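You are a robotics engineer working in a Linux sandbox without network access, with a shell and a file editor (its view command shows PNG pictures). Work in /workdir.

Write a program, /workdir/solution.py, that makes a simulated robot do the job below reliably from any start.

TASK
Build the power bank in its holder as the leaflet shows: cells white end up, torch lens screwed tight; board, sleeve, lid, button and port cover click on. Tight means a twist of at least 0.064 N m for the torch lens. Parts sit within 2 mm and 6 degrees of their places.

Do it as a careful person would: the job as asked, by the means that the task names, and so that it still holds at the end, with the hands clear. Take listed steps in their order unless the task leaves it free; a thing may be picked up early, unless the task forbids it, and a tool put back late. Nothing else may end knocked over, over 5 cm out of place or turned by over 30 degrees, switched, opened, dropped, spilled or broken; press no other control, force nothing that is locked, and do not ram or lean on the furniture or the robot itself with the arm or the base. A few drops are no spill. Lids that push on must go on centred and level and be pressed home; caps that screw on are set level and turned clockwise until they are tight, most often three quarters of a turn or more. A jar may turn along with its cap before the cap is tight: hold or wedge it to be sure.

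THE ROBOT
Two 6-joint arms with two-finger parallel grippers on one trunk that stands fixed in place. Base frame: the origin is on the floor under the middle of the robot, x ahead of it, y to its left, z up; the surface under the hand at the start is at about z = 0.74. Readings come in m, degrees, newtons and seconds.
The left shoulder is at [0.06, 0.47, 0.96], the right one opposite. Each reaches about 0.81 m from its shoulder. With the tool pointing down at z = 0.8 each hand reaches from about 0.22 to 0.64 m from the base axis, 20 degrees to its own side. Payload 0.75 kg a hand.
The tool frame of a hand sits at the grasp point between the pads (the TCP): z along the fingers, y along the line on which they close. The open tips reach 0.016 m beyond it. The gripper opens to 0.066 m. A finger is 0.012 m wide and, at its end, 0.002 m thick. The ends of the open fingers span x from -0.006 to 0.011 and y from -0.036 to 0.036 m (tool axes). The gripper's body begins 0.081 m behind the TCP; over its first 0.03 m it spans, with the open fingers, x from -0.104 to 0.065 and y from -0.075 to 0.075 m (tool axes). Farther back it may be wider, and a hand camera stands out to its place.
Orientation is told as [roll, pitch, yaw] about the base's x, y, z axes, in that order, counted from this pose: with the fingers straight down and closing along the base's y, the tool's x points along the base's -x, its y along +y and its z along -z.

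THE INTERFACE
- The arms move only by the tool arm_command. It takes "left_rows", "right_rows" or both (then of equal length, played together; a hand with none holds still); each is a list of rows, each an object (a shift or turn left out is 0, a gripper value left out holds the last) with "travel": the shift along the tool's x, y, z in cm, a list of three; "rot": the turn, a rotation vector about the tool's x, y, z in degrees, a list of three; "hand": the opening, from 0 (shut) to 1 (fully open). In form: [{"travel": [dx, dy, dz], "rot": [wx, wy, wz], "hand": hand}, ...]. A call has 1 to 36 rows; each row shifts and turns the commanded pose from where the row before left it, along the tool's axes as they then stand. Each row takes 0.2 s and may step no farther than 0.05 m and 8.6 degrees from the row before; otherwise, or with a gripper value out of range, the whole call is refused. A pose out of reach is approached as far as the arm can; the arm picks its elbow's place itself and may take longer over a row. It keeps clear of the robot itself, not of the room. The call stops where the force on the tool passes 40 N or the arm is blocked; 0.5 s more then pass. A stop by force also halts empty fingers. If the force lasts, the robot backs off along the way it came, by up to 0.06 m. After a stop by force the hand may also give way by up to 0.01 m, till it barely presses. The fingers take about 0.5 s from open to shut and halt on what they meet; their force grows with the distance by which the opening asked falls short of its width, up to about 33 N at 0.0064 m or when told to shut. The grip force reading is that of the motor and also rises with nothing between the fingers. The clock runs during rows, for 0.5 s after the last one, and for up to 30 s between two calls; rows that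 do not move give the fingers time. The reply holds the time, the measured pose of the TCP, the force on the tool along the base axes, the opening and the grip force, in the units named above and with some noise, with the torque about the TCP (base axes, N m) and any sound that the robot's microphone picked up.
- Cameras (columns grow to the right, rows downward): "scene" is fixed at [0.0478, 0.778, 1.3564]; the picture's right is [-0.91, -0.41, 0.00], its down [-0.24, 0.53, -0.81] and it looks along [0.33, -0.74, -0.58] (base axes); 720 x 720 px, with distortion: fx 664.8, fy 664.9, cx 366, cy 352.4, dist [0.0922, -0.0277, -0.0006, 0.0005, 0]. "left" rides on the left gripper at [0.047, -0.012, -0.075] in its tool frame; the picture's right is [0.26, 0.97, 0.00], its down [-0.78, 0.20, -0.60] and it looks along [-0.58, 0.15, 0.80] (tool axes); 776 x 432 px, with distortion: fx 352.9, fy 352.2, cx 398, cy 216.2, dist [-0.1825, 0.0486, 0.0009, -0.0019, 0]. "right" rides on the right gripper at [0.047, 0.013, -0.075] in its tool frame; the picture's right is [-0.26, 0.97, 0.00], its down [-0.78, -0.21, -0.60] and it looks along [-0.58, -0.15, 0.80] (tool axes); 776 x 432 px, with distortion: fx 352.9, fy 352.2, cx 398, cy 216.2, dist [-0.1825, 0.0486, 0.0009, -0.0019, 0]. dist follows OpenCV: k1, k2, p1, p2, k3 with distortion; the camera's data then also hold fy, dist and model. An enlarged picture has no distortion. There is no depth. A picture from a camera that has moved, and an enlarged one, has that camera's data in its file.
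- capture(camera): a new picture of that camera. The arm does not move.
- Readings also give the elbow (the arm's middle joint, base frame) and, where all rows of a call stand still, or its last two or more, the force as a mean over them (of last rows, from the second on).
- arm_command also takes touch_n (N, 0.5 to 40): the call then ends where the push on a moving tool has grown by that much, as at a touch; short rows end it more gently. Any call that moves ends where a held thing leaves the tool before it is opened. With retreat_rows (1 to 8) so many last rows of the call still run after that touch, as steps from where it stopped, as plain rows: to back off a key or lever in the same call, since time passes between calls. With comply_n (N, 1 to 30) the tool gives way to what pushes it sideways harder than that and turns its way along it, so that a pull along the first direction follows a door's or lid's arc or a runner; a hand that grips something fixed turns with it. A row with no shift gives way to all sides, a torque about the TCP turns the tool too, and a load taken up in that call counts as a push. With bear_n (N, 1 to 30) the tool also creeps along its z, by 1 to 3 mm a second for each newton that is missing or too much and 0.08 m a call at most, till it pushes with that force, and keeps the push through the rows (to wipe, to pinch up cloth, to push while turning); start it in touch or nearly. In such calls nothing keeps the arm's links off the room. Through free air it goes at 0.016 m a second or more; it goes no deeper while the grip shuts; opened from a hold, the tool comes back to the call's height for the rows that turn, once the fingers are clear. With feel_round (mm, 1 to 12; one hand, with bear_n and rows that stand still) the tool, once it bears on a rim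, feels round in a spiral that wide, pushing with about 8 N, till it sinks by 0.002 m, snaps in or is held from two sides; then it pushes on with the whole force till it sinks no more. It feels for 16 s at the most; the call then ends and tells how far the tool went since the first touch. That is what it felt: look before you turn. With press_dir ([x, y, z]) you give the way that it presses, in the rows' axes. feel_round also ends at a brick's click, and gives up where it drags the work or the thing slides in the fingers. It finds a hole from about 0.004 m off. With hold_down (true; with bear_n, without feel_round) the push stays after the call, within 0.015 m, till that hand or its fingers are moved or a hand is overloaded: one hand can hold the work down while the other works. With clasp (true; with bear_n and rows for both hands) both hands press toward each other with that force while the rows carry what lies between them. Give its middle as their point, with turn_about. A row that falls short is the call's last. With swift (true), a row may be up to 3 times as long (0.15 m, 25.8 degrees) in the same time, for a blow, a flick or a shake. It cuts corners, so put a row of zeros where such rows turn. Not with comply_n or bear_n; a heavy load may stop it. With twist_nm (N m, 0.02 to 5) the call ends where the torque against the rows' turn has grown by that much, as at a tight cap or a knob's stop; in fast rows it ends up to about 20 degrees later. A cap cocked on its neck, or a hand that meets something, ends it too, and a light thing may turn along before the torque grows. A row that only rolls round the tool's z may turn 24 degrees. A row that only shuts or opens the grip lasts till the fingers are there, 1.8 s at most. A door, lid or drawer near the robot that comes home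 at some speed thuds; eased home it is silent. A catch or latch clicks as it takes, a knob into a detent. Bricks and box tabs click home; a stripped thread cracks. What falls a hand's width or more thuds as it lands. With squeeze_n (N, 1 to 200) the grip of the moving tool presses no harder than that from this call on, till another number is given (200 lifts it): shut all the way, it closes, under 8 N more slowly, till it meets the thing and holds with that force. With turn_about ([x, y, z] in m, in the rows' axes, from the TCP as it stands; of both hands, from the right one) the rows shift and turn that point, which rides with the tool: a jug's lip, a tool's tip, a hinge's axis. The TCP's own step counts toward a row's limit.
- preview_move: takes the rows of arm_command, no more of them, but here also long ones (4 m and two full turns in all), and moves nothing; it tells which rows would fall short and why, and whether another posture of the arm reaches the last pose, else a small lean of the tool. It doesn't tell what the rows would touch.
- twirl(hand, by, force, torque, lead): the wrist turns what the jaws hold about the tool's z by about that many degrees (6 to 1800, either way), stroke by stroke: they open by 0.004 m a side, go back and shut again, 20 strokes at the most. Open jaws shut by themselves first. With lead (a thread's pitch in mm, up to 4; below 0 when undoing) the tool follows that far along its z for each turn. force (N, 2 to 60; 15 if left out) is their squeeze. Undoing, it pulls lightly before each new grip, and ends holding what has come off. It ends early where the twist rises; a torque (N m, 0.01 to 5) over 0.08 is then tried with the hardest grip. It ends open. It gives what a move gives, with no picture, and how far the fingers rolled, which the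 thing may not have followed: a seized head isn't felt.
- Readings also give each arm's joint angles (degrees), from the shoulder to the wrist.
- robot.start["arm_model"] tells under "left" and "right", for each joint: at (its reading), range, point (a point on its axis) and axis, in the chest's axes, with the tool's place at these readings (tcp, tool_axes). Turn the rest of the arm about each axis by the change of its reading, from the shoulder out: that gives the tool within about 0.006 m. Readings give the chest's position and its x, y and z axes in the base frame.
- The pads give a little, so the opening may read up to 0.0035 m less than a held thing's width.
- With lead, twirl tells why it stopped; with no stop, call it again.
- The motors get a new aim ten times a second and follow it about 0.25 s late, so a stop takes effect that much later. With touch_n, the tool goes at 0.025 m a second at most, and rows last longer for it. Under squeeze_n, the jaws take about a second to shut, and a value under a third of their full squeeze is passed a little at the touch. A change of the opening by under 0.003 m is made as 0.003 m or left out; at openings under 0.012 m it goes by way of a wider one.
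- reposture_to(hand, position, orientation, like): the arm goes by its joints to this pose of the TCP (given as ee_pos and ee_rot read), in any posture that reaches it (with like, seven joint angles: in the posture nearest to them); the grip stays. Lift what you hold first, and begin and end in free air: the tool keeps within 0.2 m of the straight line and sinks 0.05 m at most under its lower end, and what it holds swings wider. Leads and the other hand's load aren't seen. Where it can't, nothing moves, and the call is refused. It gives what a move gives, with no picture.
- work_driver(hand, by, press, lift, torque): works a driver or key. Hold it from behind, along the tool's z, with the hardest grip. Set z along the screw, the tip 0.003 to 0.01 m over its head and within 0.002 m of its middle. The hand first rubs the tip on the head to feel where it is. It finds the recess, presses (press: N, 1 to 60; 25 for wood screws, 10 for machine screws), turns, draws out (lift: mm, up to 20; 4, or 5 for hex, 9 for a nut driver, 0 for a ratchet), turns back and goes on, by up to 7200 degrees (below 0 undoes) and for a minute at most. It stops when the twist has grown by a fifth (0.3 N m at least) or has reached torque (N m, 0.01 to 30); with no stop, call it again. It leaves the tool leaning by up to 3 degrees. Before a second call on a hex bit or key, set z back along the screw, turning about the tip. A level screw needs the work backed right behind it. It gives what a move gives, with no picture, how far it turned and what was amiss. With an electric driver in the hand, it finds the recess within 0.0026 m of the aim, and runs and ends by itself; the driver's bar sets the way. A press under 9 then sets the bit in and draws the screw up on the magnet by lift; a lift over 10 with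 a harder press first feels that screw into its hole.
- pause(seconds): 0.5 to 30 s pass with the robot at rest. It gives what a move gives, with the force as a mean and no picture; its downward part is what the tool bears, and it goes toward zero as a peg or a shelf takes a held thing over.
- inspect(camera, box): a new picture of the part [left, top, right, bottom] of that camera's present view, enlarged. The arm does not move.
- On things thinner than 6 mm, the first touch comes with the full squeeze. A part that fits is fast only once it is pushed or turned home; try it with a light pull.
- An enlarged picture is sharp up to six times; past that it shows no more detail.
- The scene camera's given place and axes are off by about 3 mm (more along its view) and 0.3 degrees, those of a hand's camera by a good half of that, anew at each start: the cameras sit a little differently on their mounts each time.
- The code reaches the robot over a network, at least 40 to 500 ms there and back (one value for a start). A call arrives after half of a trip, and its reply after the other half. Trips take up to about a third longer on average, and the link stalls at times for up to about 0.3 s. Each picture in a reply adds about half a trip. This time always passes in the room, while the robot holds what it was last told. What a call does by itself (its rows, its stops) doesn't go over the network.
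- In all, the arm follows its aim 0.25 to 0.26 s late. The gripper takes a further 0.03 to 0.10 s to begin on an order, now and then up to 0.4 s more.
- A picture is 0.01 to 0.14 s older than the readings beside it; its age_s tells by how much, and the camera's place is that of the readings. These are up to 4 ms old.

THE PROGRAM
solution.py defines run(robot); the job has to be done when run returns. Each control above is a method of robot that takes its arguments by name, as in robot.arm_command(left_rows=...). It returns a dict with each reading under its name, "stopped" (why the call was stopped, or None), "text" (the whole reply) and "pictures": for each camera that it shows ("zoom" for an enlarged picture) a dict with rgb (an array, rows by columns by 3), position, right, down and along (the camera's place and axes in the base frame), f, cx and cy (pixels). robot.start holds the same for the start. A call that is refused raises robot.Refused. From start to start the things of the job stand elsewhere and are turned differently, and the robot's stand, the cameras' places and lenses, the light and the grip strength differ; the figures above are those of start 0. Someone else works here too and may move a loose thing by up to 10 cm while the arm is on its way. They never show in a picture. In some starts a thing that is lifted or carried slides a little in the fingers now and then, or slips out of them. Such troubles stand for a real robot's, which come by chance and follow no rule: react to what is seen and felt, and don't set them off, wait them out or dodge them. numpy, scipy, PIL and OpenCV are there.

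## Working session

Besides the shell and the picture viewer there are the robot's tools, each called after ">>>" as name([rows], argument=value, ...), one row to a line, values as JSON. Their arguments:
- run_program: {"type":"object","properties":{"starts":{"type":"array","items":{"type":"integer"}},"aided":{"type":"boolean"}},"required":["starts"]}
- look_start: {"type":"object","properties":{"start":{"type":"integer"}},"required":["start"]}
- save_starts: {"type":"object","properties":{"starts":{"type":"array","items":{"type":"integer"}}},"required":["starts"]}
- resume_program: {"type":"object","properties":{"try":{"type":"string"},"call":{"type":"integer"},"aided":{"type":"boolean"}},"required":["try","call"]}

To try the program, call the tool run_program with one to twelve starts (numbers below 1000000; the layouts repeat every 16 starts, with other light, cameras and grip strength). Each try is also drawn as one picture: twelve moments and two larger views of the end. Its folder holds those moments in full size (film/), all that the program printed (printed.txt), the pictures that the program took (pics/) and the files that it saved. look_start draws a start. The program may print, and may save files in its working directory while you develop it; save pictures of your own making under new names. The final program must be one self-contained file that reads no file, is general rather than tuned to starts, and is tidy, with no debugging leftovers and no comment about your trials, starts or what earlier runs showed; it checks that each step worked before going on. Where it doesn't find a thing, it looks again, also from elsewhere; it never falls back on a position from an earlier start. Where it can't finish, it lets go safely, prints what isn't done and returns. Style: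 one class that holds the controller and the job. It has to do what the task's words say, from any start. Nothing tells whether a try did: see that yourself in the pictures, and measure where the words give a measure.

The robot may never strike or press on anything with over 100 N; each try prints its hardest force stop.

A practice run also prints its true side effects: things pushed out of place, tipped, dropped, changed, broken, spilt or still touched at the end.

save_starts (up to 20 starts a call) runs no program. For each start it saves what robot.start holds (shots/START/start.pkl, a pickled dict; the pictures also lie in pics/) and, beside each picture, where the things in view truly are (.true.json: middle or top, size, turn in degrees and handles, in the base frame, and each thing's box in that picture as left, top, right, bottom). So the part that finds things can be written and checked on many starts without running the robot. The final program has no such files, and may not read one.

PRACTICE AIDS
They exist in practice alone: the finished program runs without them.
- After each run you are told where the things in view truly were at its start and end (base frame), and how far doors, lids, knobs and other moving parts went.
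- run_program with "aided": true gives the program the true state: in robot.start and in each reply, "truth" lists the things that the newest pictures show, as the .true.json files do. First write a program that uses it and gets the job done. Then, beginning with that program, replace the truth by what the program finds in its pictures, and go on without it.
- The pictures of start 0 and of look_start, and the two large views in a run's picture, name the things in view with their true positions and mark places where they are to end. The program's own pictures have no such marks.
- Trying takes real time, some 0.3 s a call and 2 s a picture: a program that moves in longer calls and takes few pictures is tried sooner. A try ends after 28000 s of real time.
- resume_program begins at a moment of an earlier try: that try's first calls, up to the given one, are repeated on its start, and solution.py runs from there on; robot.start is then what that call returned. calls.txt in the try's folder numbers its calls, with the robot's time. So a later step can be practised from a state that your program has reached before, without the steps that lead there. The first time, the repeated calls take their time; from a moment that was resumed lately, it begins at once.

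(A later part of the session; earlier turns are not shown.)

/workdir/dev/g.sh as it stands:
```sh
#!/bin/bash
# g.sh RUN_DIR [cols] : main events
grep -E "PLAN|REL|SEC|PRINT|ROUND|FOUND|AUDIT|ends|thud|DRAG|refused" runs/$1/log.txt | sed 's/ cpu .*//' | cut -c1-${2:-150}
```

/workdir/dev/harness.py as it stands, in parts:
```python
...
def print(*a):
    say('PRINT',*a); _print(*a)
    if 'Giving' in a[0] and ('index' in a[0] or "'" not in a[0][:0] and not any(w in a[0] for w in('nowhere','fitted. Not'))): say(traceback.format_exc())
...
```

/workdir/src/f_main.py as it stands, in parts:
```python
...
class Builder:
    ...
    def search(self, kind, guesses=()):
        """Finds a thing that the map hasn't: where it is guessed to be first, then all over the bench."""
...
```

>>> run_program(starts=[148,149,150,151,152,153,154,155,156,157,158,159])

```text
start 148: the program ran to its end; ended at 1434 s after 799 calls; force stops 0; side effects: none; picture: runs/039_start148/film.png
truly, at the start (base frame, m): blue contact plate middle [0.377, -0.16, 0.752], turned -89.0 degrees; deep cell frame middle [0.424, -0.013, 0.752], turned 133.0 degrees; round cell middle [0.579, 0.263, 0.776], turned -91.0 degrees; round cell middle [0.579, 0.227, 0.776], turned -91.0 degrees; round cell middle [0.578, 0.191, 0.776], turned -91.0 degrees; round cell middle [0.578, 0.155, 0.776], turned -91.0 degrees; round cell middle [0.599, 0.055, 0.772], turned -38.0 degrees; round cell middle [0.393, 0.201, 0.772], turned -138.0 degrees; round cell middle [0.363, 0.247, 0.772], turned -24.0 degrees; round cell middle [0.54, 0.191, 0.776], turned -91.0 degrees; round cell middle [0.54, 0.155, 0.776], turned -91.0 degrees; round cell middle [0.469, 0.124, 0.772],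 turned 18.0 degrees; shallow cell frame middle [0.408, -0.366, 0.746], turned 68.0 degrees; red contact plate middle [0.465, -0.159, 0.756], turned -89.0 degrees; charger board middle [0.711, -0.322, 0.747], turned 72.0 degrees; power bank sleeve middle [0.574, -0.345, 0.781], turned -95.0 degrees
truly, at the end (base frame, m): power bank sleeve middle [0.528, 0.0, 0.793], turned -90.0 degrees; power bank lid middle [0.528, 0.0, 0.839], turned -90.0 degrees; power button middle [0.528, 0.012, 0.844], turned 7.0 degrees; port cover middle [0.528, -0.035, 0.844], turned 91.0 degrees; torch lens middle [0.528, 0.038, 0.85], turned -134.0 degrees; mended phone middle [0.428, -0.535, 0.748], turned -86.0 degrees; display rest middle [0.488, 0.46, 0.745], turned -90.0 degrees; cracked display middle [0.543, 0.498, 0.753], turned -90.0 degrees; return box left front ear middle [0.429, -0.625, 0.741], turned to -0.0 degrees (shut 90.0, open 0.0); keypad middle [0.493, 0.62, 0.771], turned -90.0 degrees; travel charger middle [0.558, -0.535, 0.751], turned -98.0 degrees; front cover middle [0.518, 0.62, 0.768], turned -90.0 degrees; return box left side middle [0.516, -0.625, 0.741], turned to 0.0 degrees (shut 90.0, open 0.0); plate rest middle [0.465, -0.159, 0.745], turned -89.0 degrees; cell rack middle [0.55, 0.195, 0.749], turned -91.0 degrees; return box inner wall middle [0.378, -0.76, 0.741], turned to -0.0 degrees (shut 90.0, open 0.0)
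truly, parts that move: return box left front ear turns from 90 (shut) to 0 (open) degrees: -0 at the start, -0 to -0 on the way, -0 at the end; return box left side turns from 90 (shut) to 0 (open) degrees: 0 at the start, 0 to 0 on the way, 0 at the end; return box inner wall turns from 90 (shut) to 0 (open) degrees: -0 at the start, -0 to -0 on the way, -0 at the end
Trying again: the board isn't where it should be.
The power bank is built.

start 149: the program ran to its end; ended at 1591 s after 833 calls; force stops 0; side effects: none; picture: runs/039_start149/film.png
truly, at the start (base frame, m): blue contact plate middle [0.38, -0.025, 0.752], turned -93.0 degrees; deep cell frame middle [0.435, 0.125, 0.752], turned -90.0 degrees; round cell middle [0.56, 0.421, 0.776], turned -88.0 degrees; round cell middle [0.561, 0.385, 0.776], turned -88.0 degrees; round cell middle [0.562, 0.349, 0.776], turned -88.0 degrees; round cell middle [0.611, 0.321, 0.772], turned -161.0 degrees; round cell middle [0.601, 0.208, 0.772], turned -85.0 degrees; round cell middle [0.464, 0.314, 0.772], turned -121.0 degrees; round cell middle [0.36, 0.28, 0.772], turned -112.0 degrees; round cell middle [0.524, 0.348, 0.776], turned -88.0 degrees; round cell middle [0.525, 0.312, 0.776], turned -88.0 degrees; round cell middle [0.442, 0.229, 0.772], turned 80.0 degrees; shallow cell frame middle [0.408, -0.186, 0.746], turned -120.0 degrees; red contact plate middle [0.468, -0.03, 0.756], turned -93.0 degrees; charger board middle [0.59, 0.11, 0.747], turned 84.0 degrees; power bank sleeve middle [0.679, -0.2, 0.781], turned -161.0 degrees
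truly, at the end (base frame, m): power bank sleeve middle [0.528, 0.15, 0.793], turned 90.0 degrees; power bank lid middle [0.528, 0.15, 0.839], turned -90.0 degrees; power button middle [0.528, 0.162, 0.844], turned 138.0 degrees; port cover middle [0.528, 0.115, 0.844], turned 90.0 degrees; torch lens middle [0.528, 0.188, 0.85], turned -108.0 degrees; mended phone middle [0.428, -0.385, 0.748], turned -86.0 degrees; return box left front ear middle [0.429, -0.475, 0.741], turned to -0.0 degrees (shut 90.0, open 0.0); return box left side middle [0.516, -0.475, 0.741], turned to 0.0 degrees (shut 90.0, open 0.0); return box inner wall middle [0.378, -0.61, 0.741], turned to -0.0 degrees (shut 90.0, open 0.0); cell rack middle [0.531, 0.35, 0.749], turned -89.0 degrees; return box wall top middle [0.404, -0.61, 0.741], turned to -0.0 degrees (shut 90.0, open 0.0); return box front wall middle [0.431, -0.61, 0.741], turned to -0.0 degrees (shut 90.0, open 0.0); travel charger middle [0.558, -0.385, 0.751], turned -98.0 degrees; display rest middle [0.488, 0.61, 0.745], turned -90.0 degrees; return box middle [0.516, -0.61, 0.741], turned -90.0 degrees; return box left back ear middle [0.601, -0.475, 0.741], turned to 0.0 degrees (shut 90.0, open 0.0)
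truly, parts that move: return box left front ear turns from 90 (shut) to 0 (open) degrees: -0 at the start, -0 to -0 on the way, -0 at the end; return box left side turns from 90 (shut) to 0 (open) degrees: 0 at the start, 0 to 0 on the way, 0 at the end; return box inner wall turns from 90 (shut) to 0 (open) degrees: -0 at the start, -0 to -0 on the way, -0 at the end; return box wall top turns from 90 (shut) to 0 (open) degrees: -0 at the start, -0 to -0 on the way, -0 at the end; return box front wall turns from 90 (shut) to 0 (open) degrees: -0 at the start, -0 to -0 on the way, -0 at the end; return box left back ear turns from 90 (shut) to 0 (open) degrees: 0 at the start, 0 to 0 on the way, 0 at the end
Trying again: the cell slipped in the fingers.
Trying again: the cell slipped in the fingers.
The power bank is built.

start 150: the program ran to its end; ended at 1359 s after 800 calls; force stops 0; side effects: none; picture: runs/039_start150/film.png
truly, at the start (base frame, m): blue contact plate middle [0.358, -0.076, 0.752], turned -86.0 degrees; deep cell frame middle [0.37, 0.14, 0.752], turned 28.0 degrees; round cell middle [0.5, 0.37, 0.776], turned -93.0 degrees; round cell middle [0.498, 0.334, 0.776], turned -93.0 degrees; round cell middle [0.496, 0.298, 0.776], turned -93.0 degrees; round cell middle [0.558, 0.23, 0.772], turned -78.0 degrees; round cell middle [0.546, 0.173, 0.772], turned 139.0 degrees; round cell middle [0.485, 0.427, 0.772], turned -19.0 degrees; round cell middle [0.321, 0.256, 0.772], turned 12.0 degrees; round cell middle [0.458, 0.301, 0.776], turned -93.0 degrees; round cell middle [0.456, 0.265, 0.776], turned -93.0 degrees; round cell middle [0.345, 0.061, 0.772], turned -179.0 degrees; shallow cell frame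 middle [0.372, -0.229, 0.746], turned 18.0 degrees; red contact plate middle [0.445, -0.07, 0.756], turned -86.0 degrees; charger board middle [0.533, -0.064, 0.754], turned -86.0 degrees; power bank sleeve middle [0.622, -0.255, 0.781], turned 105.0 degrees
truly, at the end (base frame, m): power bank sleeve middle [0.478, 0.1, 0.793], turned 90.0 degrees; power bank lid middle [0.478, 0.1, 0.839], turned -90.0 degrees; power button middle [0.478, 0.112, 0.844], turned 129.0 degrees; port cover middle [0.478, 0.065, 0.844], turned 90.0 degrees; torch lens middle [0.478, 0.138, 0.85], turned -107.0 degrees; mended phone middle [0.378, -0.435, 0.748], turned -86.0 degrees; return box left front ear middle [0.379, -0.525, 0.741], turned to -0.0 degrees (shut 90.0, open 0.0); travel charger middle [0.508, -0.435, 0.751], turned -98.0 degrees; cell rack middle [0.465, 0.302, 0.749], turned -93.0 degrees; return box left side middle [0.466, -0.525, 0.741], turned to 0.0 degrees (shut 90.0, open 0.0); display rest middle [0.438, 0.56, 0.745], turned -90.0 degrees; cracked display middle [0.493, 0.598, 0.753], turned -90.0 degrees; return box inner wall middle [0.328, -0.66, 0.741], turned to -0.0 degrees (shut 90.0, open 0.0); return box wall top middle [0.354, -0.66, 0.741], turned to -0.0 degrees (shut 90.0, open 0.0); return box left back ear middle [0.551, -0.525, 0.741], turned to 0.0 degrees (shut 90.0, open 0.0); return box front wall middle [0.381, -0.66, 0.741], turned to -0.0 degrees (shut 90.0, open 0.0)
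truly, parts that move: return box left front ear turns from 90 (shut) to 0 (open) degrees: -0 at the start, -0 to -0 on the way, -0 at the end; return box left side turns from 90 (shut) to 0 (open) degrees: 0 at the start, 0 to 0 on the way, 0 at the end; return box inner wall turns from 90 (shut) to 0 (open) degrees: -0 at the start, -0 to -0 on the way, -0 at the end; return box wall top turns from 90 (shut) to 0 (open) degrees: -0 at the start, -0 to -0 on the way, -0 at the end; return box left back ear turns from 90 (shut) to 0 (open) degrees: 0 at the start, 0 to 0 on the way, 0 at the end; return box front wall turns from 90 (shut) to 0 (open) degrees: -0 at the start, -0 to -0 on the way, -0 at the end
Trying again: the cell slipped in the fingers.
The power bank is built.

start 151: the program ran to its end; ended at 2005 s after 1108 calls; force stops 0; side effects: none; picture: runs/039_start151/film.png
truly, at the start (base frame, m): blue contact plate middle [0.456, -0.14, 0.752], turned -90.0 degrees; deep cell frame middle [0.469, 0.1, 0.752], turned -29.0 degrees; round cell middle [0.607, 0.327, 0.776], turned -90.0 degrees; round cell middle [0.607, 0.291, 0.776], turned -90.0 degrees; round cell middle [0.607, 0.255, 0.776], turned -90.0 degrees; round cell middle [0.607, 0.219, 0.776], turned -90.0 degrees; round cell middle [0.659, 0.185, 0.772], turned -157.0 degrees; round cell middle [0.493, 0.254, 0.772], turned -18.0 degrees; round cell middle [0.569, 0.291, 0.776], turned -90.0 degrees; round cell middle [0.569, 0.255, 0.776], turned -90.0 degrees; round cell middle [0.569, 0.219, 0.776], turned -90.0 degrees; round cell middle [0.569, 0.183, 0.776], turned -90.0 degrees; shallow cell frame middle [0.452, -0.376, 0.746], turned 133.0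 degrees; red contact plate middle [0.544, -0.14, 0.756], turned -90.0 degrees; charger board middle [0.632, -0.14, 0.754], turned -90.0 degrees; power bank sleeve middle [0.579, -0.298, 0.781], turned 176.0 degrees
truly, at the end (base frame, m): power bank sleeve middle [0.578, 0.05, 0.793], turned 90.0 degrees; power bank lid middle [0.578, 0.05, 0.839], turned -90.0 degrees; power button middle [0.578, 0.062, 0.844], turned -74.0 degrees; port cover middle [0.578, 0.015, 0.844], turned 90.0 degrees; torch lens middle [0.578, 0.088, 0.85], turned 75.0 degrees; mended phone middle [0.478, -0.485, 0.748], turned -86.0 degrees; return box left front ear middle [0.479, -0.575, 0.741], turned to -0.0 degrees (shut 90.0, open 0.0); display rest middle [0.538, 0.51, 0.745], turned -90.0 degrees; travel charger middle [0.608, -0.485, 0.751], turned -98.0 degrees; cell rack middle [0.577, 0.259, 0.749], turned -91.0 degrees; cracked display middle [0.593, 0.548, 0.753], turned -90.0 degrees; return box left side middle [0.566, -0.575, 0.741], turned to 0.0 degrees (shut 90.0, open 0.0); return box inner wall middle [0.428, -0.71, 0.741], turned to -0.0 degrees (shut 90.0, open 0.0); return box wall top middle [0.454, -0.71, 0.741], turned to -0.0 degrees (shut 90.0, open 0.0); return box front wall middle [0.481, -0.71, 0.741], turned to -0.0 degrees (shut 90.0, open 0.0); plate rest middle [0.544, -0.14, 0.745], turned -90.0 degrees
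truly, parts that move: return box left front ear turns from 90 (shut) to 0 (open) degrees: -0 at the start, -0 to -0 on the way, -0 at the end; return box left side turns from 90 (shut) to 0 (open) degrees: 0 at the start, 0 to 0 on the way, 0 at the end; return box inner wall turns from 90 (shut) to 0 (open) degrees: -0 at the start, -0 to -0 on the way, -0 at the end; return box wall top turns from 90 (shut) to 0 (open) degrees: -0 at the start, -0 to -0 on the way, -0 at the end; return box front wall turns from 90 (shut) to 0 (open) degrees: -0 at the start, -0 to -0 on the way, -0 at the end
Trying again: the blue slipped in the fingers.
Trying again: the lid slipped in the fingers.
Trying again: the lid slipped in the fingers.
Trying again: the cover isn't where it should be.
The power bank is built.

start 152: the program ran to its end; ended at 1574 s after 804 calls; force stops 0; side effects: none; picture: runs/039_start152/film.png
truly, at the start (base frame, m): blue contact plate middle [0.34, -0.206, 0.752], turned -90.0 degrees; deep cell frame middle [0.386, -0.053, 0.752], turned -120.0 degrees; round cell middle [0.572, 0.223, 0.772], turned -5.0 degrees; round cell middle [0.471, 0.164, 0.776], turned -89.0 degrees; round cell middle [0.472, 0.128, 0.776], turned -89.0 degrees; round cell middle [0.472, 0.092, 0.776], turned -89.0 degrees; round cell middle [0.547, 0.092, 0.772], turned 13.0 degrees; round cell middle [0.304, 0.239, 0.772], turned 127.0 degrees; round cell middle [0.404, 0.164, 0.772], turned -21.0 degrees; round cell middle [0.434, 0.127, 0.776], turned -89.0 degrees; round cell middle [0.434, 0.091, 0.776], turned -89.0 degrees; round cell middle [0.435, 0.055, 0.776], turned -89.0 degrees; shallow cell frame middle [0.329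, -0.371, 0.746], turned 61.0 degrees; red contact plate middle [0.428, -0.207, 0.756], turned -90.0 degrees; charger board middle [0.516, -0.207, 0.754], turned -90.0 degrees; power bank sleeve middle [0.619, -0.44, 0.781], turned 61.0 degrees
truly, at the end (base frame, m): power bank sleeve middle [0.478, -0.05, 0.793], turned 90.0 degrees; power bank lid middle [0.478, -0.05, 0.839], turned -90.0 degrees; power button middle [0.478, -0.038, 0.844], turned -75.0 degrees; port cover middle [0.478, -0.085, 0.844], turned 90.0 degrees; torch lens middle [0.477, -0.012, 0.85], turned 104.0 degrees; display rest middle [0.438, 0.41, 0.745], turned -90.0 degrees; keypad middle [0.443, 0.57, 0.771], turned -90.0 degrees; cracked display middle [0.493, 0.448, 0.753], turned -90.0 degrees; mended phone middle [0.378, -0.585, 0.748], turned -86.0 degrees; front cover middle [0.468, 0.57, 0.768], turned -90.0 degrees; new display middle [0.489, 0.57, 0.768], turned -90.0 degrees; display bezel middle [0.493, 0.57, 0.769], turned -90.0 degrees; plate rest middle [0.428, -0.207, 0.745], turned -90.0 degrees; travel charger middle [0.508, -0.585, 0.751], turned -98.0 degrees; return box left front ear middle [0.379, -0.675, 0.741], turned to -0.0 degrees (shut 90.0, open 0.0); return box left side middle [0.466, -0.675, 0.741], turned to 0.0 degrees (shut 90.0, open 0.0)
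truly, parts that move: return box left front ear turns from 90 (shut) to 0 (open) degrees: -0 at the start, -0 to -0 on the way, -0 at the end; return box left side turns from 90 (shut) to 0 (open) degrees: 0 at the start, 0 to 0 on the way, 0 at the end
The power bank is built.

start 153: the program ran to its end; ended at 1263 s after 723 calls; force stops 0; side effects: none; picture: runs/039_start153/film.png
truly, at the start (base frame, m): blue contact plate middle [0.35, -0.075, 0.752], turned -90.0 degrees; deep cell frame middle [0.299, 0.122, 0.752], turned -91.0 degrees; round cell middle [0.502, 0.377, 0.776], turned -91.0 degrees; round cell middle [0.501, 0.341, 0.776], turned -91.0 degrees; round cell middle [0.5, 0.305, 0.776], turned -91.0 degrees; round cell middle [0.55, 0.268, 0.772], turned 168.0 degrees; round cell middle [0.557, 0.089, 0.772], turned 131.0 degrees; round cell middle [0.327, 0.446, 0.772], turned -178.0 degrees; round cell middle [0.384, 0.224, 0.772], turned -102.0 degrees; round cell middle [0.462, 0.306, 0.776], turned -91.0 degrees; round cell middle [0.462, 0.27, 0.776], turned -91.0 degrees; round cell middle [0.375, 0.103, 0.772], turned -36.0 degrees; shallow cell frame middle [0.42, -0.243, 0.746], turned 161.0 degrees; red contact plate middle [0.438, -0.075, 0.756], turned -90.0 degrees; charger board middle [0.556, -0.192, 0.747], turned 20.0 degrees; power bank sleeve middle [0.64, -0.272, 0.781], turned -178.0 degrees
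truly, at the end (base frame, m): power bank sleeve middle [0.478, 0.1, 0.793], turned -90.0 degrees; power bank lid middle [0.478, 0.1, 0.839], turned -90.0 degrees; power button middle [0.478, 0.112, 0.844], turned -112.0 degrees; port cover middle [0.478, 0.065, 0.844], turned 90.0 degrees; torch lens middle [0.478, 0.138, 0.85], turned 119.0 degrees; mended phone middle [0.378, -0.435, 0.748], turned -86.0 degrees; return box left front ear middle [0.379, -0.525, 0.741], turned to -0.0 degrees (shut 90.0, open 0.0); travel charger middle [0.508, -0.435, 0.751], turned -98.0 degrees; cell rack middle [0.474, 0.308, 0.749], turned -92.0 degrees; return box left side middle [0.466, -0.525, 0.741], turned to 0.0 degrees (shut 90.0, open 0.0); display rest middle [0.438, 0.56, 0.745], turned -90.0 degrees; cracked display middle [0.493, 0.598, 0.753], turned -90.0 degrees; return box inner wall middle [0.328, -0.66, 0.741], turned to -0.0 degrees (shut 90.0, open 0.0); return box wall top middle [0.354, -0.66, 0.741], turned to -0.0 degrees (shut 90.0, open 0.0); return box left back ear middle [0.551, -0.525, 0.741], turned to 0.0 degrees (shut 90.0, open 0.0); return box front wall middle [0.381, -0.66, 0.741], turned to -0.0 degrees (shut 90.0, open 0.0)
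truly, parts that move: return box left front ear turns from 90 (shut) to 0 (open) degrees: -0 at the start, -0 to -0 on the way, -0 at the end; return box left side turns from 90 (shut) to 0 (open) degrees: 0 at the start, 0 to 0 on the way, 0 at the end; return box inner wall turns from 90 (shut) to 0 (open) degrees: -0 at the start, -0 to -0 on the way, -0 at the end; return box wall top turns from 90 (shut) to 0 (open) degrees: -0 at the start, -0 to -0 on the way, -0 at the end; return box left back ear turns from 90 (shut) to 0 (open) degrees: 0 at the start, 0 to 0 on the way, 0 at the end; return box front wall turns from 90 (shut) to 0 (open) degrees: -0 at the start, -0 to -0 on the way, -0 at the end
The power bank is built.

start 154: the program ran to its end; ended at 1664 s after 844 calls; force stops 0; side effects: none; picture: runs/039_start154/film.png
truly, at the start (base frame, m): blue contact plate middle [0.455, -0.047, 0.752], turned -89.0 degrees; deep cell frame middle [0.473, 0.113, 0.752], turned -102.0 degrees; round cell middle [0.647, 0.409, 0.776], turned -107.0 degrees; round cell middle [0.636, 0.374, 0.776], turned -107.0 degrees; round cell middle [0.626, 0.34, 0.776], turned -107.0 degrees; round cell middle [0.615, 0.305, 0.776], turned -107.0 degrees; round cell middle [0.632, 0.205, 0.772], turned -122.0 degrees; round cell middle [0.505, 0.386, 0.772], turned 137.0 degrees; round cell middle [0.482, 0.241, 0.772], turned 146.0 degrees; round cell middle [0.589, 0.351, 0.776], turned -107.0 degrees; round cell middle [0.579, 0.317, 0.776], turned -107.0 degrees; round cell middle [0.463, 0.198, 0.772], turned -92.0 degrees; shallow cell frame middle [0.457, -0.241, 0.746], turned 160.0 degrees; red contact plate middle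 [0.543, -0.046, 0.756], turned -89.0 degrees; charger board middle [0.631, -0.045, 0.754], turned -89.0 degrees; power bank sleeve middle [0.666, -0.252, 0.781], turned 15.0 degrees
truly, at the end (base frame, m): power bank sleeve middle [0.578, 0.1, 0.793], turned -90.0 degrees; power bank lid middle [0.578, 0.1, 0.839], turned -90.0 degrees; power button middle [0.578, 0.112, 0.844], turned 63.0 degrees; port cover middle [0.578, 0.065, 0.844], turned -90.0 degrees; torch lens middle [0.578, 0.138, 0.85], turned -57.0 degrees; mended phone middle [0.478, -0.435, 0.748], turned -86.0 degrees; return box left front ear middle [0.479, -0.525, 0.741], turned to -0.0 degrees (shut 90.0, open 0.0); display rest middle [0.538, 0.56, 0.745], turned -90.0 degrees; return box left side middle [0.566, -0.525, 0.741], turned to 0.0 degrees (shut 90.0, open 0.0); return box inner wall middle [0.428, -0.66, 0.741], turned to -0.0 degrees (shut 90.0, open 0.0); cell rack middle [0.598, 0.348, 0.749], turned -109.0 degrees; travel charger middle [0.608, -0.435, 0.751], turned -98.0 degrees; return box wall top middle [0.454, -0.66, 0.741], turned to -0.0 degrees (shut 90.0, open 0.0); return box front wall middle [0.481, -0.66, 0.741], turned to -0.0 degrees (shut 90.0, open 0.0); cracked display middle [0.593, 0.598, 0.753], turned -90.0 degrees; return box left back ear middle [0.651, -0.525, 0.741], turned to 0.0 degrees (shut 90.0, open 0.0)
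truly, parts that move: return box left front ear turns from 90 (shut) to 0 (open) degrees: -0 at the start, -0 to -0 on the way, -0 at the end; return box left side turns from 90 (shut) to 0 (open) degrees: 0 at the start, 0 to 0 on the way, 0 at the end; return box inner wall turns from 90 (shut) to 0 (open) degrees: -0 at the start, -0 to -0 on the way, -0 at the end; return box wall top turns from 90 (shut) to 0 (open) degrees: -0 at the start, -0 to -0 on the way, -0 at the end; return box front wall turns from 90 (shut) to 0 (open) degrees: -0 at the start, -0 to -0 on the way, -0 at the end; return box left back ear turns from 90 (shut) to 0 (open) degrees: 0 at the start, 0 to 0 on the way, 0 at the end
The power bank is built.

start 155: the program ran to its end; ended at 1342 s after 790 calls; force stops 0; side effects: none; picture: runs/039_start155/film.png
truly, at the start (base frame, m): blue contact plate middle [0.45, -0.025, 0.752], turned -90.0 degrees; deep cell frame middle [0.489, 0.168, 0.752], turned 115.0 degrees; round cell middle [0.645, 0.394, 0.776], turned -104.0 degrees; round cell middle [0.637, 0.359, 0.776], turned -104.0 degrees; round cell middle [0.628, 0.324, 0.776], turned -104.0 degrees; round cell middle [0.619, 0.289, 0.776], turned -104.0 degrees; round cell middle [0.61, 0.254, 0.776], turned -104.0 degrees; round cell middle [0.499, 0.491, 0.772], turned -122.0 degrees; round cell middle [0.458, 0.315, 0.772], turned -57.0 degrees; round cell middle [0.591, 0.334, 0.776], turned -104.0 degrees; round cell middle [0.582, 0.299, 0.776], turned -104.0 degrees; round cell middle [0.573, 0.264, 0.776], turned -104.0 degrees; shallow cell frame middle [0.452, -0.274, 0.746], turned -62.0 degrees; red contact plate middle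 [0.538, -0.025, 0.756], turned -90.0 degrees; charger board middle [0.44, -0.149, 0.747], turned -60.0 degrees; power bank sleeve middle [0.719, -0.163, 0.781], turned -177.0 degrees
truly, at the end (base frame, m): power bank sleeve middle [0.578, 0.15, 0.793], turned -90.0 degrees; power bank lid middle [0.578, 0.15, 0.839], turned -90.0 degrees; power button middle [0.578, 0.162, 0.844], turned 6.0 degrees; port cover middle [0.577, 0.115, 0.844], turned -91.0 degrees; torch lens middle [0.578, 0.188, 0.85], turned -94.0 degrees; mended phone middle [0.478, -0.385, 0.748], turned -86.0 degrees; return box left front ear middle [0.479, -0.475, 0.741], turned to -0.0 degrees (shut 90.0, open 0.0); return box inner wall middle [0.428, -0.61, 0.741], turned to -0.0 degrees (shut 90.0, open 0.0); return box wall top middle [0.454, -0.61, 0.741], turned to -0.0 degrees (shut 90.0, open 0.0); return box left side middle [0.566, -0.475, 0.741], turned to 0.0 degrees (shut 90.0, open 0.0); return box front wall middle [0.481, -0.61, 0.741], turned to -0.0 degrees (shut 90.0, open 0.0); travel charger middle [0.608, -0.385, 0.751], turned -98.0 degrees; cell rack middle [0.603, 0.331, 0.749], turned -107.0 degrees; display rest middle [0.538, 0.61, 0.745], turned -90.0 degrees; return box middle [0.566, -0.61, 0.741], turned -90.0 degrees; return box left back ear middle [0.651, -0.475, 0.741], turned to 0.0 degrees (shut 90.0, open 0.0)
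truly, parts that move: return box left front ear turns from 90 (shut) to 0 (open) degrees: -0 at the start, -0 to -0 on the way, -0 at the end; return box inner wall turns from 90 (shut) to 0 (open) degrees: -0 at the start, -0 to -0 on the way, -0 at the end; return box wall top turns from 90 (shut) to 0 (open) degrees: -0 at the start, -0 to -0 on the way, -0 at the end; return box left side turns from 90 (shut) to 0 (open) degrees: 0 at the start, 0 to 0 on the way, 0 at the end; return box front wall turns from 90 (shut) to 0 (open) degrees: -0 at the start, -0 to -0 on the way, -0 at the end; return box left back ear turns from 90 (shut) to 0 (open) degrees: 0 at the start, 0 to 0 on the way, 0 at the end
The power bank is built.

start 156: the program ran to its end; ended at 1345 s after 774 calls; force stops 0; side effects: none; picture: runs/039_start156/film.png
truly, at the start (base frame, m): blue contact plate middle [0.35, -0.075, 0.752], turned -90.0 degrees; deep cell frame middle [0.363, 0.085, 0.752], turned 92.0 degrees; round cell middle [0.507, 0.377, 0.776], turned -90.0 degrees; round cell middle [0.507, 0.341, 0.776], turned -90.0 degrees; round cell middle [0.507, 0.305, 0.776], turned -90.0 degrees; round cell middle [0.558, 0.243, 0.772], turned 38.0 degrees; round cell middle [0.554, 0.074, 0.772], turned 131.0 degrees; round cell middle [0.377, 0.257, 0.772], turned -137.0 degrees; round cell middle [0.469, 0.341, 0.776], turned -90.0 degrees; round cell middle [0.469, 0.305, 0.776], turned -90.0 degrees; round cell middle [0.469, 0.269, 0.776], turned -90.0 degrees; round cell middle [0.369, 0.193, 0.772], turned 174.0 degrees; shallow cell frame middle [0.35, -0.225, 0.746], turned 85.0 degrees; red contact plate middle [0.438, -0.075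, 0.756], turned -90.0 degrees; charger board middle [0.526, -0.075, 0.754], turned -90.0 degrees; power bank sleeve middle [0.636, -0.215, 0.781], turned 119.0 degrees
truly, at the end (base frame, m): power bank sleeve middle [0.478, 0.1, 0.793], turned 90.0 degrees; power bank lid middle [0.478, 0.1, 0.839], turned -91.0 degrees; power button middle [0.478, 0.112, 0.844], turned -151.0 degrees; port cover middle [0.478, 0.065, 0.844], turned -90.0 degrees; torch lens middle [0.479, 0.138, 0.85], turned -122.0 degrees; mended phone middle [0.378, -0.435, 0.748], turned -86.0 degrees; return box left front ear middle [0.379, -0.525, 0.741], turned to -0.0 degrees (shut 90.0, open 0.0); cell rack middle [0.475, 0.308, 0.749], turned -90.0 degrees; travel charger middle [0.508, -0.435, 0.751], turned -98.0 degrees; return box left side middle [0.466, -0.525, 0.741], turned to 0.0 degrees (shut 90.0, open 0.0); display rest middle [0.438, 0.56, 0.745], turned -90.0 degrees; cracked display middle [0.493, 0.598, 0.753], turned -90.0 degrees; return box inner wall middle [0.328, -0.66, 0.741], turned to -0.0 degrees (shut 90.0, open 0.0); return box wall top middle [0.354, -0.66, 0.741], turned to -0.0 degrees (shut 90.0, open 0.0); return box front wall middle [0.381, -0.66, 0.741], turned to -0.0 degrees (shut 90.0, open 0.0); return box left back ear middle [0.551, -0.525, 0.741], turned to 0.0 degrees (shut 90.0, open 0.0)
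truly, parts that move: return box left front ear turns from 90 (shut) to 0 (open) degrees: -0 at the start, -0 to -0 on the way, -0 at the end; return box left side turns from 90 (shut) to 0 (open) degrees: 0 at the start, 0 to 0 on the way, 0 at the end; return box inner wall turns from 90 (shut) to 0 (open) degrees: -0 at the start, -0 to -0 on the way, -0 at the end; return box wall top turns from 90 (shut) to 0 (open) degrees: -0 at the start, -0 to -0 on the way, -0 at the end; return box front wall turns from 90 (shut) to 0 (open) degrees: -0 at the start, -0 to -0 on the way, -0 at the end; return box left back ear turns from 90 (shut) to 0 (open) degrees: 0 at the start, 0 to 0 on the way, 0 at the end
Trying again: the deep isn't where it should be.
Trying again: the lid slipped in the fingers.
The power bank is built.

start 157: the program ran to its end; ended at 1433 s after 848 calls; force stops 0; side effects: none; picture: runs/039_start157/film.png
truly, at the start (base frame, m): blue contact plate middle [0.278, -0.002, 0.752], turned -92.0 degrees; deep cell frame middle [0.297, 0.143, 0.752], turned 23.0 degrees; round cell middle [0.48, 0.477, 0.772], turned 162.0 degrees; round cell middle [0.457, 0.391, 0.776], turned -90.0 degrees; round cell middle [0.457, 0.355, 0.776], turned -90.0 degrees; round cell middle [0.457, 0.319, 0.776], turned -90.0 degrees; round cell middle [0.345, 0.284, 0.772], turned 148.0 degrees; round cell middle [0.263, 0.381, 0.772], turned 139.0 degrees; round cell middle [0.271, 0.321, 0.772], turned -167.0 degrees; round cell middle [0.296, 0.257, 0.772], turned 140.0 degrees; round cell middle [0.419, 0.319, 0.776], turned -90.0 degrees; round cell middle [0.419, 0.283, 0.776], turned -90.0 degrees; shallow cell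 frame middle [0.31, -0.151, 0.746], turned 158.0 degrees; red contact plate middle [0.366, -0.005, 0.756], turned -92.0 degrees; charger board middle [0.431, 0.007, 0.752], turned -98.0 degrees; power bank sleeve middle [0.478, -0.246, 0.781], turned -138.0 degrees
truly, at the end (base frame, m): power bank sleeve middle [0.428, 0.15, 0.793], turned -90.0 degrees; power bank lid middle [0.428, 0.15, 0.839], turned -90.0 degrees; power button middle [0.428, 0.162, 0.844], turned 34.0 degrees; port cover middle [0.428, 0.115, 0.844], turned -90.0 degrees; torch lens middle [0.428, 0.188, 0.85], turned -84.0 degrees; mended phone middle [0.328, -0.385, 0.748], turned -86.0 degrees; return box left front ear middle [0.329, -0.475, 0.741], turned to -0.0 degrees (shut 90.0, open 0.0); cell rack middle [0.426, 0.358, 0.749], turned -93.0 degrees; return box left side middle [0.416, -0.475, 0.741], turned to 0.0 degrees (shut 90.0, open 0.0); travel charger middle [0.458, -0.385, 0.751], turned -98.0 degrees; return box left back ear middle [0.501, -0.475, 0.741], turned to 0.0 degrees (shut 90.0, open 0.0); return box front wall middle [0.331, -0.61, 0.741], turned to -0.0 degrees (shut 90.0, open 0.0); return box wall top middle [0.304, -0.61, 0.741], turned to -0.0 degrees (shut 90.0, open 0.0); display rest middle [0.388, 0.61, 0.745], turned -90.0 degrees; return box inner wall middle [0.278, -0.61, 0.741], turned to -0.0 degrees (shut 90.0, open 0.0); return box middle [0.416, -0.61, 0.741], turned -90.0 degrees
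truly, parts that move: return box left front ear turns from 90 (shut) to 0 (open) degrees: -0 at the start, -0 to -0 on the way, -0 at the end; return box left side turns from 90 (shut) to 0 (open) degrees: 0 at the start, 0 to 0 on the way, 0 at the end; return box left back ear turns from 90 (shut) to 0 (open) degrees: 0 at the start, 0 to 0 on the way, 0 at the end; return box front wall turns from 90 (shut) to 0 (open) degrees: -0 at the start, -0 to -0 on the way, -0 at the end; return box wall top turns from 90 (shut) to 0 (open) degrees: -0 at the start, -0 to -0 on the way, -0 at the end; return box inner wall turns from 90 (shut) to 0 (open) degrees: -0 at the start, -0 to -0 on the way, -0 at the end
Trying again: the blue slipped in the fingers.
Trying again: the cell slipped in the fingers.
Trying again: the cell slipped in the fingers.
The power bank is built.

start 158: the program ran to its end; ended at 1283 s after 817 calls; force stops 0; side effects: none; picture: runs/039_start158/film.png
truly, at the start (base frame, m): blue contact plate middle [0.28, -0.102, 0.752], turned -91.0 degrees; deep cell frame middle [0.285, 0.243, 0.752], turned -163.0 degrees; round cell middle [0.457, 0.327, 0.776], turned -90.0 degrees; round cell middle [0.457, 0.291, 0.776], turned -90.0 degrees; round cell middle [0.457, 0.255, 0.776], turned -90.0 degrees; round cell middle [0.512, 0.205, 0.772], turned 58.0 degrees; round cell middle [0.498, 0.003, 0.772], turned -147.0 degrees; round cell middle [0.328, 0.357, 0.772], turned 7.0 degrees; round cell middle [0.373, 0.242, 0.772], turned -110.0 degrees; round cell middle [0.419, 0.255, 0.776], turned -90.0 degrees; round cell middle [0.419, 0.219, 0.776], turned -90.0 degrees; round cell middle [0.291, 0.104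, 0.772], turned 172.0 degrees; shallow cell frame middle [0.301, -0.257, 0.746], turned 158.0 degrees; red contact plate middle [0.368, -0.104, 0.756], turned -91.0 degrees; charger board middle [0.456, -0.106, 0.754], turned -91.0 degrees; power bank sleeve middle [0.571, -0.291, 0.781], turned -78.0 degrees
truly, at the end (base frame, m): power bank sleeve middle [0.428, 0.05, 0.793], turned -90.0 degrees; power bank lid middle [0.428, 0.05, 0.839], turned -90.0 degrees; power button middle [0.428, 0.062, 0.844], turned 161.0 degrees; port cover middle [0.428, 0.015, 0.844], turned -90.0 degrees; torch lens middle [0.428, 0.088, 0.85], turned -171.0 degrees; mended phone middle [0.328, -0.485, 0.748], turned -86.0 degrees; display rest middle [0.388, 0.51, 0.745], turned -90.0 degrees; travel charger middle [0.458, -0.485, 0.751], turned -98.0 degrees; cracked display middle [0.443, 0.548, 0.753], turned -90.0 degrees; return box left front ear middle [0.329, -0.575, 0.741], turned to -0.0 degrees (shut 90.0, open 0.0); cell rack middle [0.431, 0.257, 0.749], turned -89.0 degrees; return box left side middle [0.416, -0.575, 0.741], turned to 0.0 degrees (shut 90.0, open 0.0); return box left back ear middle [0.501, -0.575, 0.741], turned to 0.0 degrees (shut 90.0, open 0.0); return box front wall middle [0.331, -0.71, 0.741], turned to -0.0 degrees (shut 90.0, open 0.0); return box wall top middle [0.304, -0.71, 0.741], turned to -0.0 degrees (shut 90.0, open 0.0); return box inner wall middle [0.278, -0.71, 0.741], turned to -0.0 degrees (shut 90.0, open 0.0)
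truly, parts that move: return box left front ear turns from 90 (shut) to 0 (open) degrees: -0 at the start, -0 to -0 on the way, -0 at the end; return box left side turns from 90 (shut) to 0 (open) degrees: 0 at the start, 0 to 0 on the way, 0 at the end; return box left back ear turns from 90 (shut) to 0 (open) degrees: 0 at the start, 0 to 0 on the way, 0 at the end; return box front wall turns from 90 (shut) to 0 (open) degrees: -0 at the start, -0 to -0 on the way, -0 at the end; return box wall top turns from 90 (shut) to 0 (open) degrees: -0 at the start, -0 to -0 on the way, -0 at the end; return box inner wall turns from 90 (shut) to 0 (open) degrees: -0 at the start, -0 to -0 on the way, -0 at the end
The power bank is built.

start 159: the program ran to its end; ended at 1658 s after 822 calls; force stops 0; side effects: none; picture: runs/039_start159/film.png
truly, at the start (base frame, m): blue contact plate middle [0.399, -0.13, 0.752], turned -91.0 degrees; deep cell frame middle [0.422, 0.188, 0.752], turned 167.0 degrees; round cell middle [0.461, 0.324, 0.772], turned 37.0 degrees; round cell middle [0.557, 0.291, 0.776], turned -90.0 degrees; round cell middle [0.557, 0.255, 0.776], turned -90.0 degrees; round cell middle [0.557, 0.219, 0.776], turned -90.0 degrees; round cell middle [0.602, 0.141, 0.772], turned 113.0 degrees; round cell middle [0.622, 0.375, 0.772], turned 106.0 degrees; round cell middle [0.519, 0.291, 0.776], turned -90.0 degrees; round cell middle [0.519, 0.255, 0.776], turned -90.0 degrees; round cell middle [0.519, 0.219, 0.776], turned -90.0 degrees; round cell middle [0.41, 0.045, 0.772], turned 83.0 degrees; shallow cell frame middle [0.362, -0.275, 0.746], turned -90.0 degrees; red contact plate middle [0.487, -0.131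, 0.756], turned -91.0 degrees; charger board middle [0.683, -0.339, 0.747], turned 77.0 degrees; power bank sleeve middle [0.568, -0.309, 0.781], turned -81.0 degrees
truly, at the end (base frame, m): power bank sleeve middle [0.528, 0.05, 0.793], turned -90.0 degrees; power bank lid middle [0.528, 0.05, 0.839], turned -90.0 degrees; power button middle [0.528, 0.062, 0.844], turned 137.0 degrees; port cover middle [0.528, 0.015, 0.844], turned -90.0 degrees; torch lens middle [0.527, 0.088, 0.85], turned 95.0 degrees; mended phone middle [0.428, -0.485, 0.748], turned -86.0 degrees; display rest middle [0.488, 0.51, 0.745], turned -90.0 degrees; return box left front ear middle [0.429, -0.575, 0.741], turned to -0.0 degrees (shut 90.0, open 0.0); cell rack middle [0.53, 0.258, 0.749], turned -90.0 degrees; travel charger middle [0.558, -0.485, 0.751], turned -98.0 degrees; return box left side middle [0.516, -0.575, 0.741], turned to 0.0 degrees (shut 90.0, open 0.0); return box inner wall middle [0.378, -0.71, 0.741], turned to -0.0 degrees (shut 90.0, open 0.0); return box wall top middle [0.404, -0.71, 0.741], turned to -0.0 degrees (shut 90.0, open 0.0); return box front wall middle [0.431, -0.71, 0.741], turned to -0.0 degrees (shut 90.0, open 0.0); return box left back ear middle [0.601, -0.575, 0.741], turned to 0.0 degrees (shut 90.0, open 0.0); plate rest middle [0.487, -0.131, 0.745], turned -91.0 degrees
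truly, parts that move: return box left front ear turns from 90 (shut) to 0 (open) degrees: -0 at the start, -0 to -0 on the way, -0 at the end; return box left side turns from 90 (shut) to 0 (open) degrees: 0 at the start, 0 to 0 on the way, 0 at the end; return box inner wall turns from 90 (shut) to 0 (open) degrees: -0 at the start, -0 to -0 on the way, -0 at the end; return box wall top turns from 90 (shut) to 0 (open) degrees: -0 at the start, -0 to -0 on the way, -0 at the end; return box front wall turns from 90 (shut) to 0 (open) degrees: -0 at the start, -0 to -0 on the way, -0 at the end; return box left back ear turns from 90 (shut) to 0 (open) degrees: 0 at the start, 0 to 0 on the way, 0 at the end
The power bank is built.
```

```bash
cd /workdir; grep -l "crack" runs/03*/log.txt; python3 - <<'E'
import glob,re,os,collections
for kind in ('board','sleeve','lid','cover','button'):
  out=[]
  for d in sorted(glob.glob('runs/039_start*')):
    L=open(d+'/log.txt').read().split('\n')
    idx=[i for i,l in enumerate(L) if re.search(r'attach '+kind,l)]
    end=[i for i,l in enumerate(L) if re.search(r'SEC '+kind+' True',l)]
    seg=L[idx[-1]:end[-1]+1]
    ev=[]
    for j,l in enumerate(seg):
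        if 'REL' in l: ev.append('REL')
        if 'push' in l: ev.append('P'+l.split()[-1])
        m=re.search(r"heard: ([a-z, ]+)",l)
        if m and re.search('snap|pop',m[1]):
            nx=seg[j+1] if j+1<len(seg) else ''
            f=re.search(r'F \[\S+ \S+ (\S+)\]',nx)
            ev.append(m[1]+('@%s%s'%(nx.strip()[0],round(float(f[1]))) if f else '@?'))
    out.append(d[-3:]+': '+' '.join(ev))
  print(kind,' | '.join(out),'\n')
E
for d in runs/039_start*; do echo ${d: -3} $(grep stroke $d/log.txt | awk '{printf "%s%s ",$4,($5=="True"?"!":"")}'); done; grep -c thud runs/039*/log.txt
```

```text
board 148: P32 snap@p21 REL | 149: P32 snap@p18 REL | 150: P32 snap@p22 REL | 151: P32 REL P32 snap@p19 | 152: P32 REL P32 snap@p18 | 153: P32 snap@p20 REL | 154: P32 snap@p22 REL | 155: P32 snap@p20 REL | 156: P32 snap@p18 REL | 157: P32 snap@p16 REL | 158: P32 snap@p21 REL | 159: P32 snap@p17 REL 

sleeve 148: P9 P32 snap@p18 REL | 149: P32 snap@p23 REL | 150: P32 snap@p26 REL | 151: P32 snap@p20 REL | 152: P32 snap@p25 REL | 153: P32 snap@p20 REL | 154: P9 P32 snap@p26 REL | 155: P32 snap@p25 REL | 156: P9 P32 snap@p19 REL | 157: P32 snap@p24 REL | 158: P32 snap@p15 REL | 159: P9 P9 P32 snap@p25 REL 

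lid 148: P32 snap@p14 REL | 149: P32 snap@p19 REL | 150: P32 REL P32 snap@p21 | 151: P32 snap@p15 REL | 152: P32 snap@p13 REL | 153: P32 snap@p18 REL | 154: P32 REL P32 snap@p18 | 155: P32 snap@p15 REL | 156: P32 snap@p22 REL | 157: P32 snap@p14 REL | 158: P32 snap@p10 REL | 159: P32 snap@p15 REL 

cover 148: P9 REL P26 snap@p18 | 149: P9 REL P26 snap@p12 | 150: P9 REL P26 snap@p19 | 151: P9 REL P26 snap@p17 | 152: P9 P9 P9 P9 P9 P9 P9 REL P26 snap@p14 | 153: P9 REL P26 snap@p16 | 154: P9 REL P26 snap@p18 | 155: P9 REL P26 snap@p20 | 156: P9 snap@p12 REL | 157: P9 P9 P9 P9 P9 P9 REL P26 snap@p19 | 158: P9 P9 P9 P9 P9 P9 REL P26 snap@p14 | 159: P9 REL P26 snap@p18 

button 148: snap@f6 P9 REL | 149: P9 snap@p10 REL | 150: P9 snap@p3 REL | 151: P9 P9 snap@p10 REL | 152: P9 REL P26 snap@p8 | 153: P9 snap@p11 REL | 154: P9 REL P26 snap@p8 | 155: P9 snap@p12 REL | 156: P9 snap@p13 REL | 157: P9 snap@p7 REL | 158: P9 P9 P9 P9 P9 P9 P9 P9 P9 P9 REL P26 snap@p13 | 159: snap@f10 REL 

148 120 120 120 120 120 120 11! 17!
149 120 120 120 119 120 119 120 7! 4!
150 119 120 120 120 120 119 119 119 24! 119 119 19! 21!
151 45 45 45 45 45 45 45 45 45 45 45 45 45 45 45 45 41! 16!
152 120 120 120 120 120 120 15! 120 2! 20!
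153 120 120 120 120 120 117! 2!
154 120 120 120 120 120 120 12! 13!
155 120 120 120 120 120 120 24! 120 20! 20!
156 120 120 120 120 119 117! 77! 3!
157 120 120 120 120 120 110! 24!
158 120 120 120 120 120 120 18! 21!
159 120 120 120 120 120 119 2! 119 29! 31! 119 119 28! 4!
runs/039_start148/log.txt:0
runs/039_start149/log.txt:0
runs/039_start150/log.txt:0
runs/039_start151/log.txt:0
runs/039_start152/log.txt:0
runs/039_start153/log.txt:0
runs/039_start154/log.txt:0
runs/039_start155/log.txt:0
runs/039_start156/log.txt:0
runs/039_start157/log.txt:0
runs/039_start158/log.txt:0
runs/039_start159/log.txt:0
```

```bash
cd /workdir; for s in 148 151 156 157; do echo == $s; grep -E -B1 -A4 "PRINT Trying" <(dev/g.sh 039_start$s 140); done
```

```text
== 148
397 635s PLAN board [711.2 -319.7 739.0 -0.4 0.1 72.5] right relay [426.6 -60.0 740.0 0.0 0.0 180.0] cost 30.5 lean 16 at [-38.0 0.0 8.6]
PRINT Trying again: the board isn't where it should be.
427 690s REL board [-1.7 -2.7 0.3 0.1 0.2 -5.1] 
428 691s ROUND board [426.3 -43.2 740.3 -0.0 0.3 24.9]
443 724s FOUND [426.5 -43.1 739.7 -0.9 -0.1 24.8]
443 724s PLAN board [426.5 -43.1 739.7 -0.9 -0.1 24.8] right relay [426.5 -40.0 740.0 0.0 0.0 -15.0] cost 10.5 lean 0 at [0.0 0.0 4.0]
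== 151
50 60s PLAN blue [463.5 -139.6 750.4 -0.0 0.1 89.9] right relay [446.0 -20.0 740.0 0.0 0.0 0.0] cost 19.8 lean 8 at [15.0 0.0 0.1]
PRINT Trying again: the blue slipped in the fingers.
64 112s ROUND blue [463.3 -138.8 740.9 -0.2 0.3 89.8]
79 143s FOUND [462.8 -138.7 750.5 0.0 0.4 90.0]
79 143s PLAN blue [462.8 -138.7 750.5 0.0 0.4 90.0] right relay [446.1 -20.0 740.0 0.0 0.0 0.0] cost 19.9 lean -8 at [-15.0 0.0 0.1]
103 186s REL blue [-0.0 0.8 -0.6 -0.1 0.0 0.1] 
--
655 1133s PLAN lid [444.5 -261.5 740.7 -0.5 0.0 9.4] right relay [467.3 0.0 740.0 0.0 0.0 -90.0] cost 13.8 lean 24 at [0.0 -0.0 11.9]
PRINT Trying again: the lid slipped in the fingers.
670 1165s ROUND lid [444.0 -262.0 740.7 -0.2 -0.0 9.7]
686 1203s FOUND [444.0 -264.9 739.9 -0.1 0.1 7.9]
686 1203s PLAN lid [444.0 -264.9 739.9 -0.1 0.1 7.9] right relay [447.2 -20.0 740.0 0.0 0.0 0.0] cost 13.8 lean -16 at [-0.0 -0.0 12.2]
PRINT Trying again: the lid slipped in the fingers.
699 1224s ROUND lid [442.9 -263.9 741.1 -0.2 0.6 7.6]
715 1264s FOUND [443.8 -261.6 740.0 -0.1 0.1 4.5]
715 1264s PLAN lid [443.8 -261.6 740.0 -0.1 0.1 4.5] right relay [447.2 -20.0 740.0 0.0 0.0 0.0] cost 14.5 lean 8 at [-15.0 -0.0 12.4]
738 1302s REL lid [-0.4 1.9 -0.3 -0.0 0.2 0.2] 
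--
975 1762s PLAN cover [486.1 219.9 738.1 -0.6 0.4 -0.3] left direct cost 9.8 lean -48 at [0.0 0.0 6.9]
PRINT Trying again: the cover isn't where it should be.
1007 1820s REL cover [-0.7 -0.3 -0.2 0.6 0.1 -0.3] 
1008 1821s ROUND cover [488.3 119.5 739.8 -0.4 0.5 119.7]
1023 1855s FOUND [488.0 119.3 740.6 -2.2 5.1 119.6]
1023 1855s PLAN cover [488.0 119.3 740.6 -2.2 5.1 119.6] left direct cost 7.5 lean 48 at [0.0 0.0 6.9]
== 156
85 148s PLAN deep [363.7 86.2 739.0 -0.1 -0.0 92.5] left direct cost 0.4 lean 0 at [0.0 -0.0 18.0]
PRINT Trying again: the deep isn't where it should be.
93 160s ROUND deep [363.6 86.3 739.0 -0.1 0.0 92.5]
108 195s FOUND [305.4 97.8 739.1 -0.1 -0.1 89.5]
108 195s PLAN deep [305.4 97.8 739.1 -0.1 -0.1 89.5] left direct cost 1.0 lean 16 at [-0.0 -0.0 17.8]
132 236s REL deep [-0.4 0.5 0.1 0.4 -0.3 -0.0] 
--
567 950s PLAN lid [470.0 -286.6 739.7 -0.2 0.1 -47.2] right direct cost 5.2 lean 40 at [30.0 -0.0 11.6]
PRINT Trying again: the lid slipped in the fingers.
580 970s ROUND lid [471.8 -287.0 740.7 -0.2 -0.1 -47.2]
597 1004s FOUND [470.8 -286.1 740.1 -0.1 0.0 -46.3]
597 1004s PLAN lid [470.8 -286.1 740.1 -0.1 0.0 -46.3] right direct cost 6.3 lean 40 at [15.0 -0.0 11.6]
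623 1043s REL lid [0.6 -0.0 -0.2 0.1 -0.1 -0.3] snapped
== 157
57 110s PLAN blue [272.6 -4.6 750.3 0.1 -0.3 87.4] left direct cost 1.0 lean 0 at [0.0 0.0 0.2]
PRINT Trying again: the blue slipped in the fingers.
74 134s ROUND blue [424.0 146.3 751.0 0.0 0.0 -90.4]
89 170s FOUND [405.5 142.9 756.8 -0.8 11.7 67.4]
89 170s PLAN blue [405.5 142.9 756.8 -0.8 11.7 67.4] left direct cost 3.4 lean 0 at [15.0 0.0 0.2]
119 218s REL blue [-0.1 0.3 -0.6 -0.2 -0.4 -0.1] 
--
174 309s PLAN cell [415.3 279.8 743.4 -0.5 0.0 1.2] left direct cost 0.1 lean 8 at [0.0 0.0 59.0]
PRINT Trying again: the cell slipped in the fingers.
187 329s ROUND cell [412.2 270.4 756.3 -0.3 1.3 2.6]
199 362s FOUND [414.0 279.7 743.8 -0.2 -0.4 2.6]
199 362s PLAN cell [414.0 279.7 743.8 -0.2 -0.4 2.6] left direct cost 0.4 lean -8 at [0.0 0.0 59.0]
221 394s REL cell [-0.9 -0.8 0.1 -0.4 0.2 -0.0] 
--
243 425s PLAN cell [453.2 315.2 743.3 0.2 -0.4 -3.4] left direct cost 0.3 lean 8 at [0.0 0.0 59.0]
PRINT Trying again: the cell slipped in the fingers.
253 440s ROUND cell [450.0 315.7 756.6 0.3 0.9 -3.4]
266 471s FOUND [449.7 315.2 743.9 0.0 -0.3 -3.0]
266 471s PLAN cell [449.7 315.2 743.9 0.0 -0.3 -3.0] left direct cost 0.7 lean -8 at [0.0 0.0 59.0]
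288 506s REL cell [-0.8 -0.4 -0.3 -0.0 0.4 0.0] 
```

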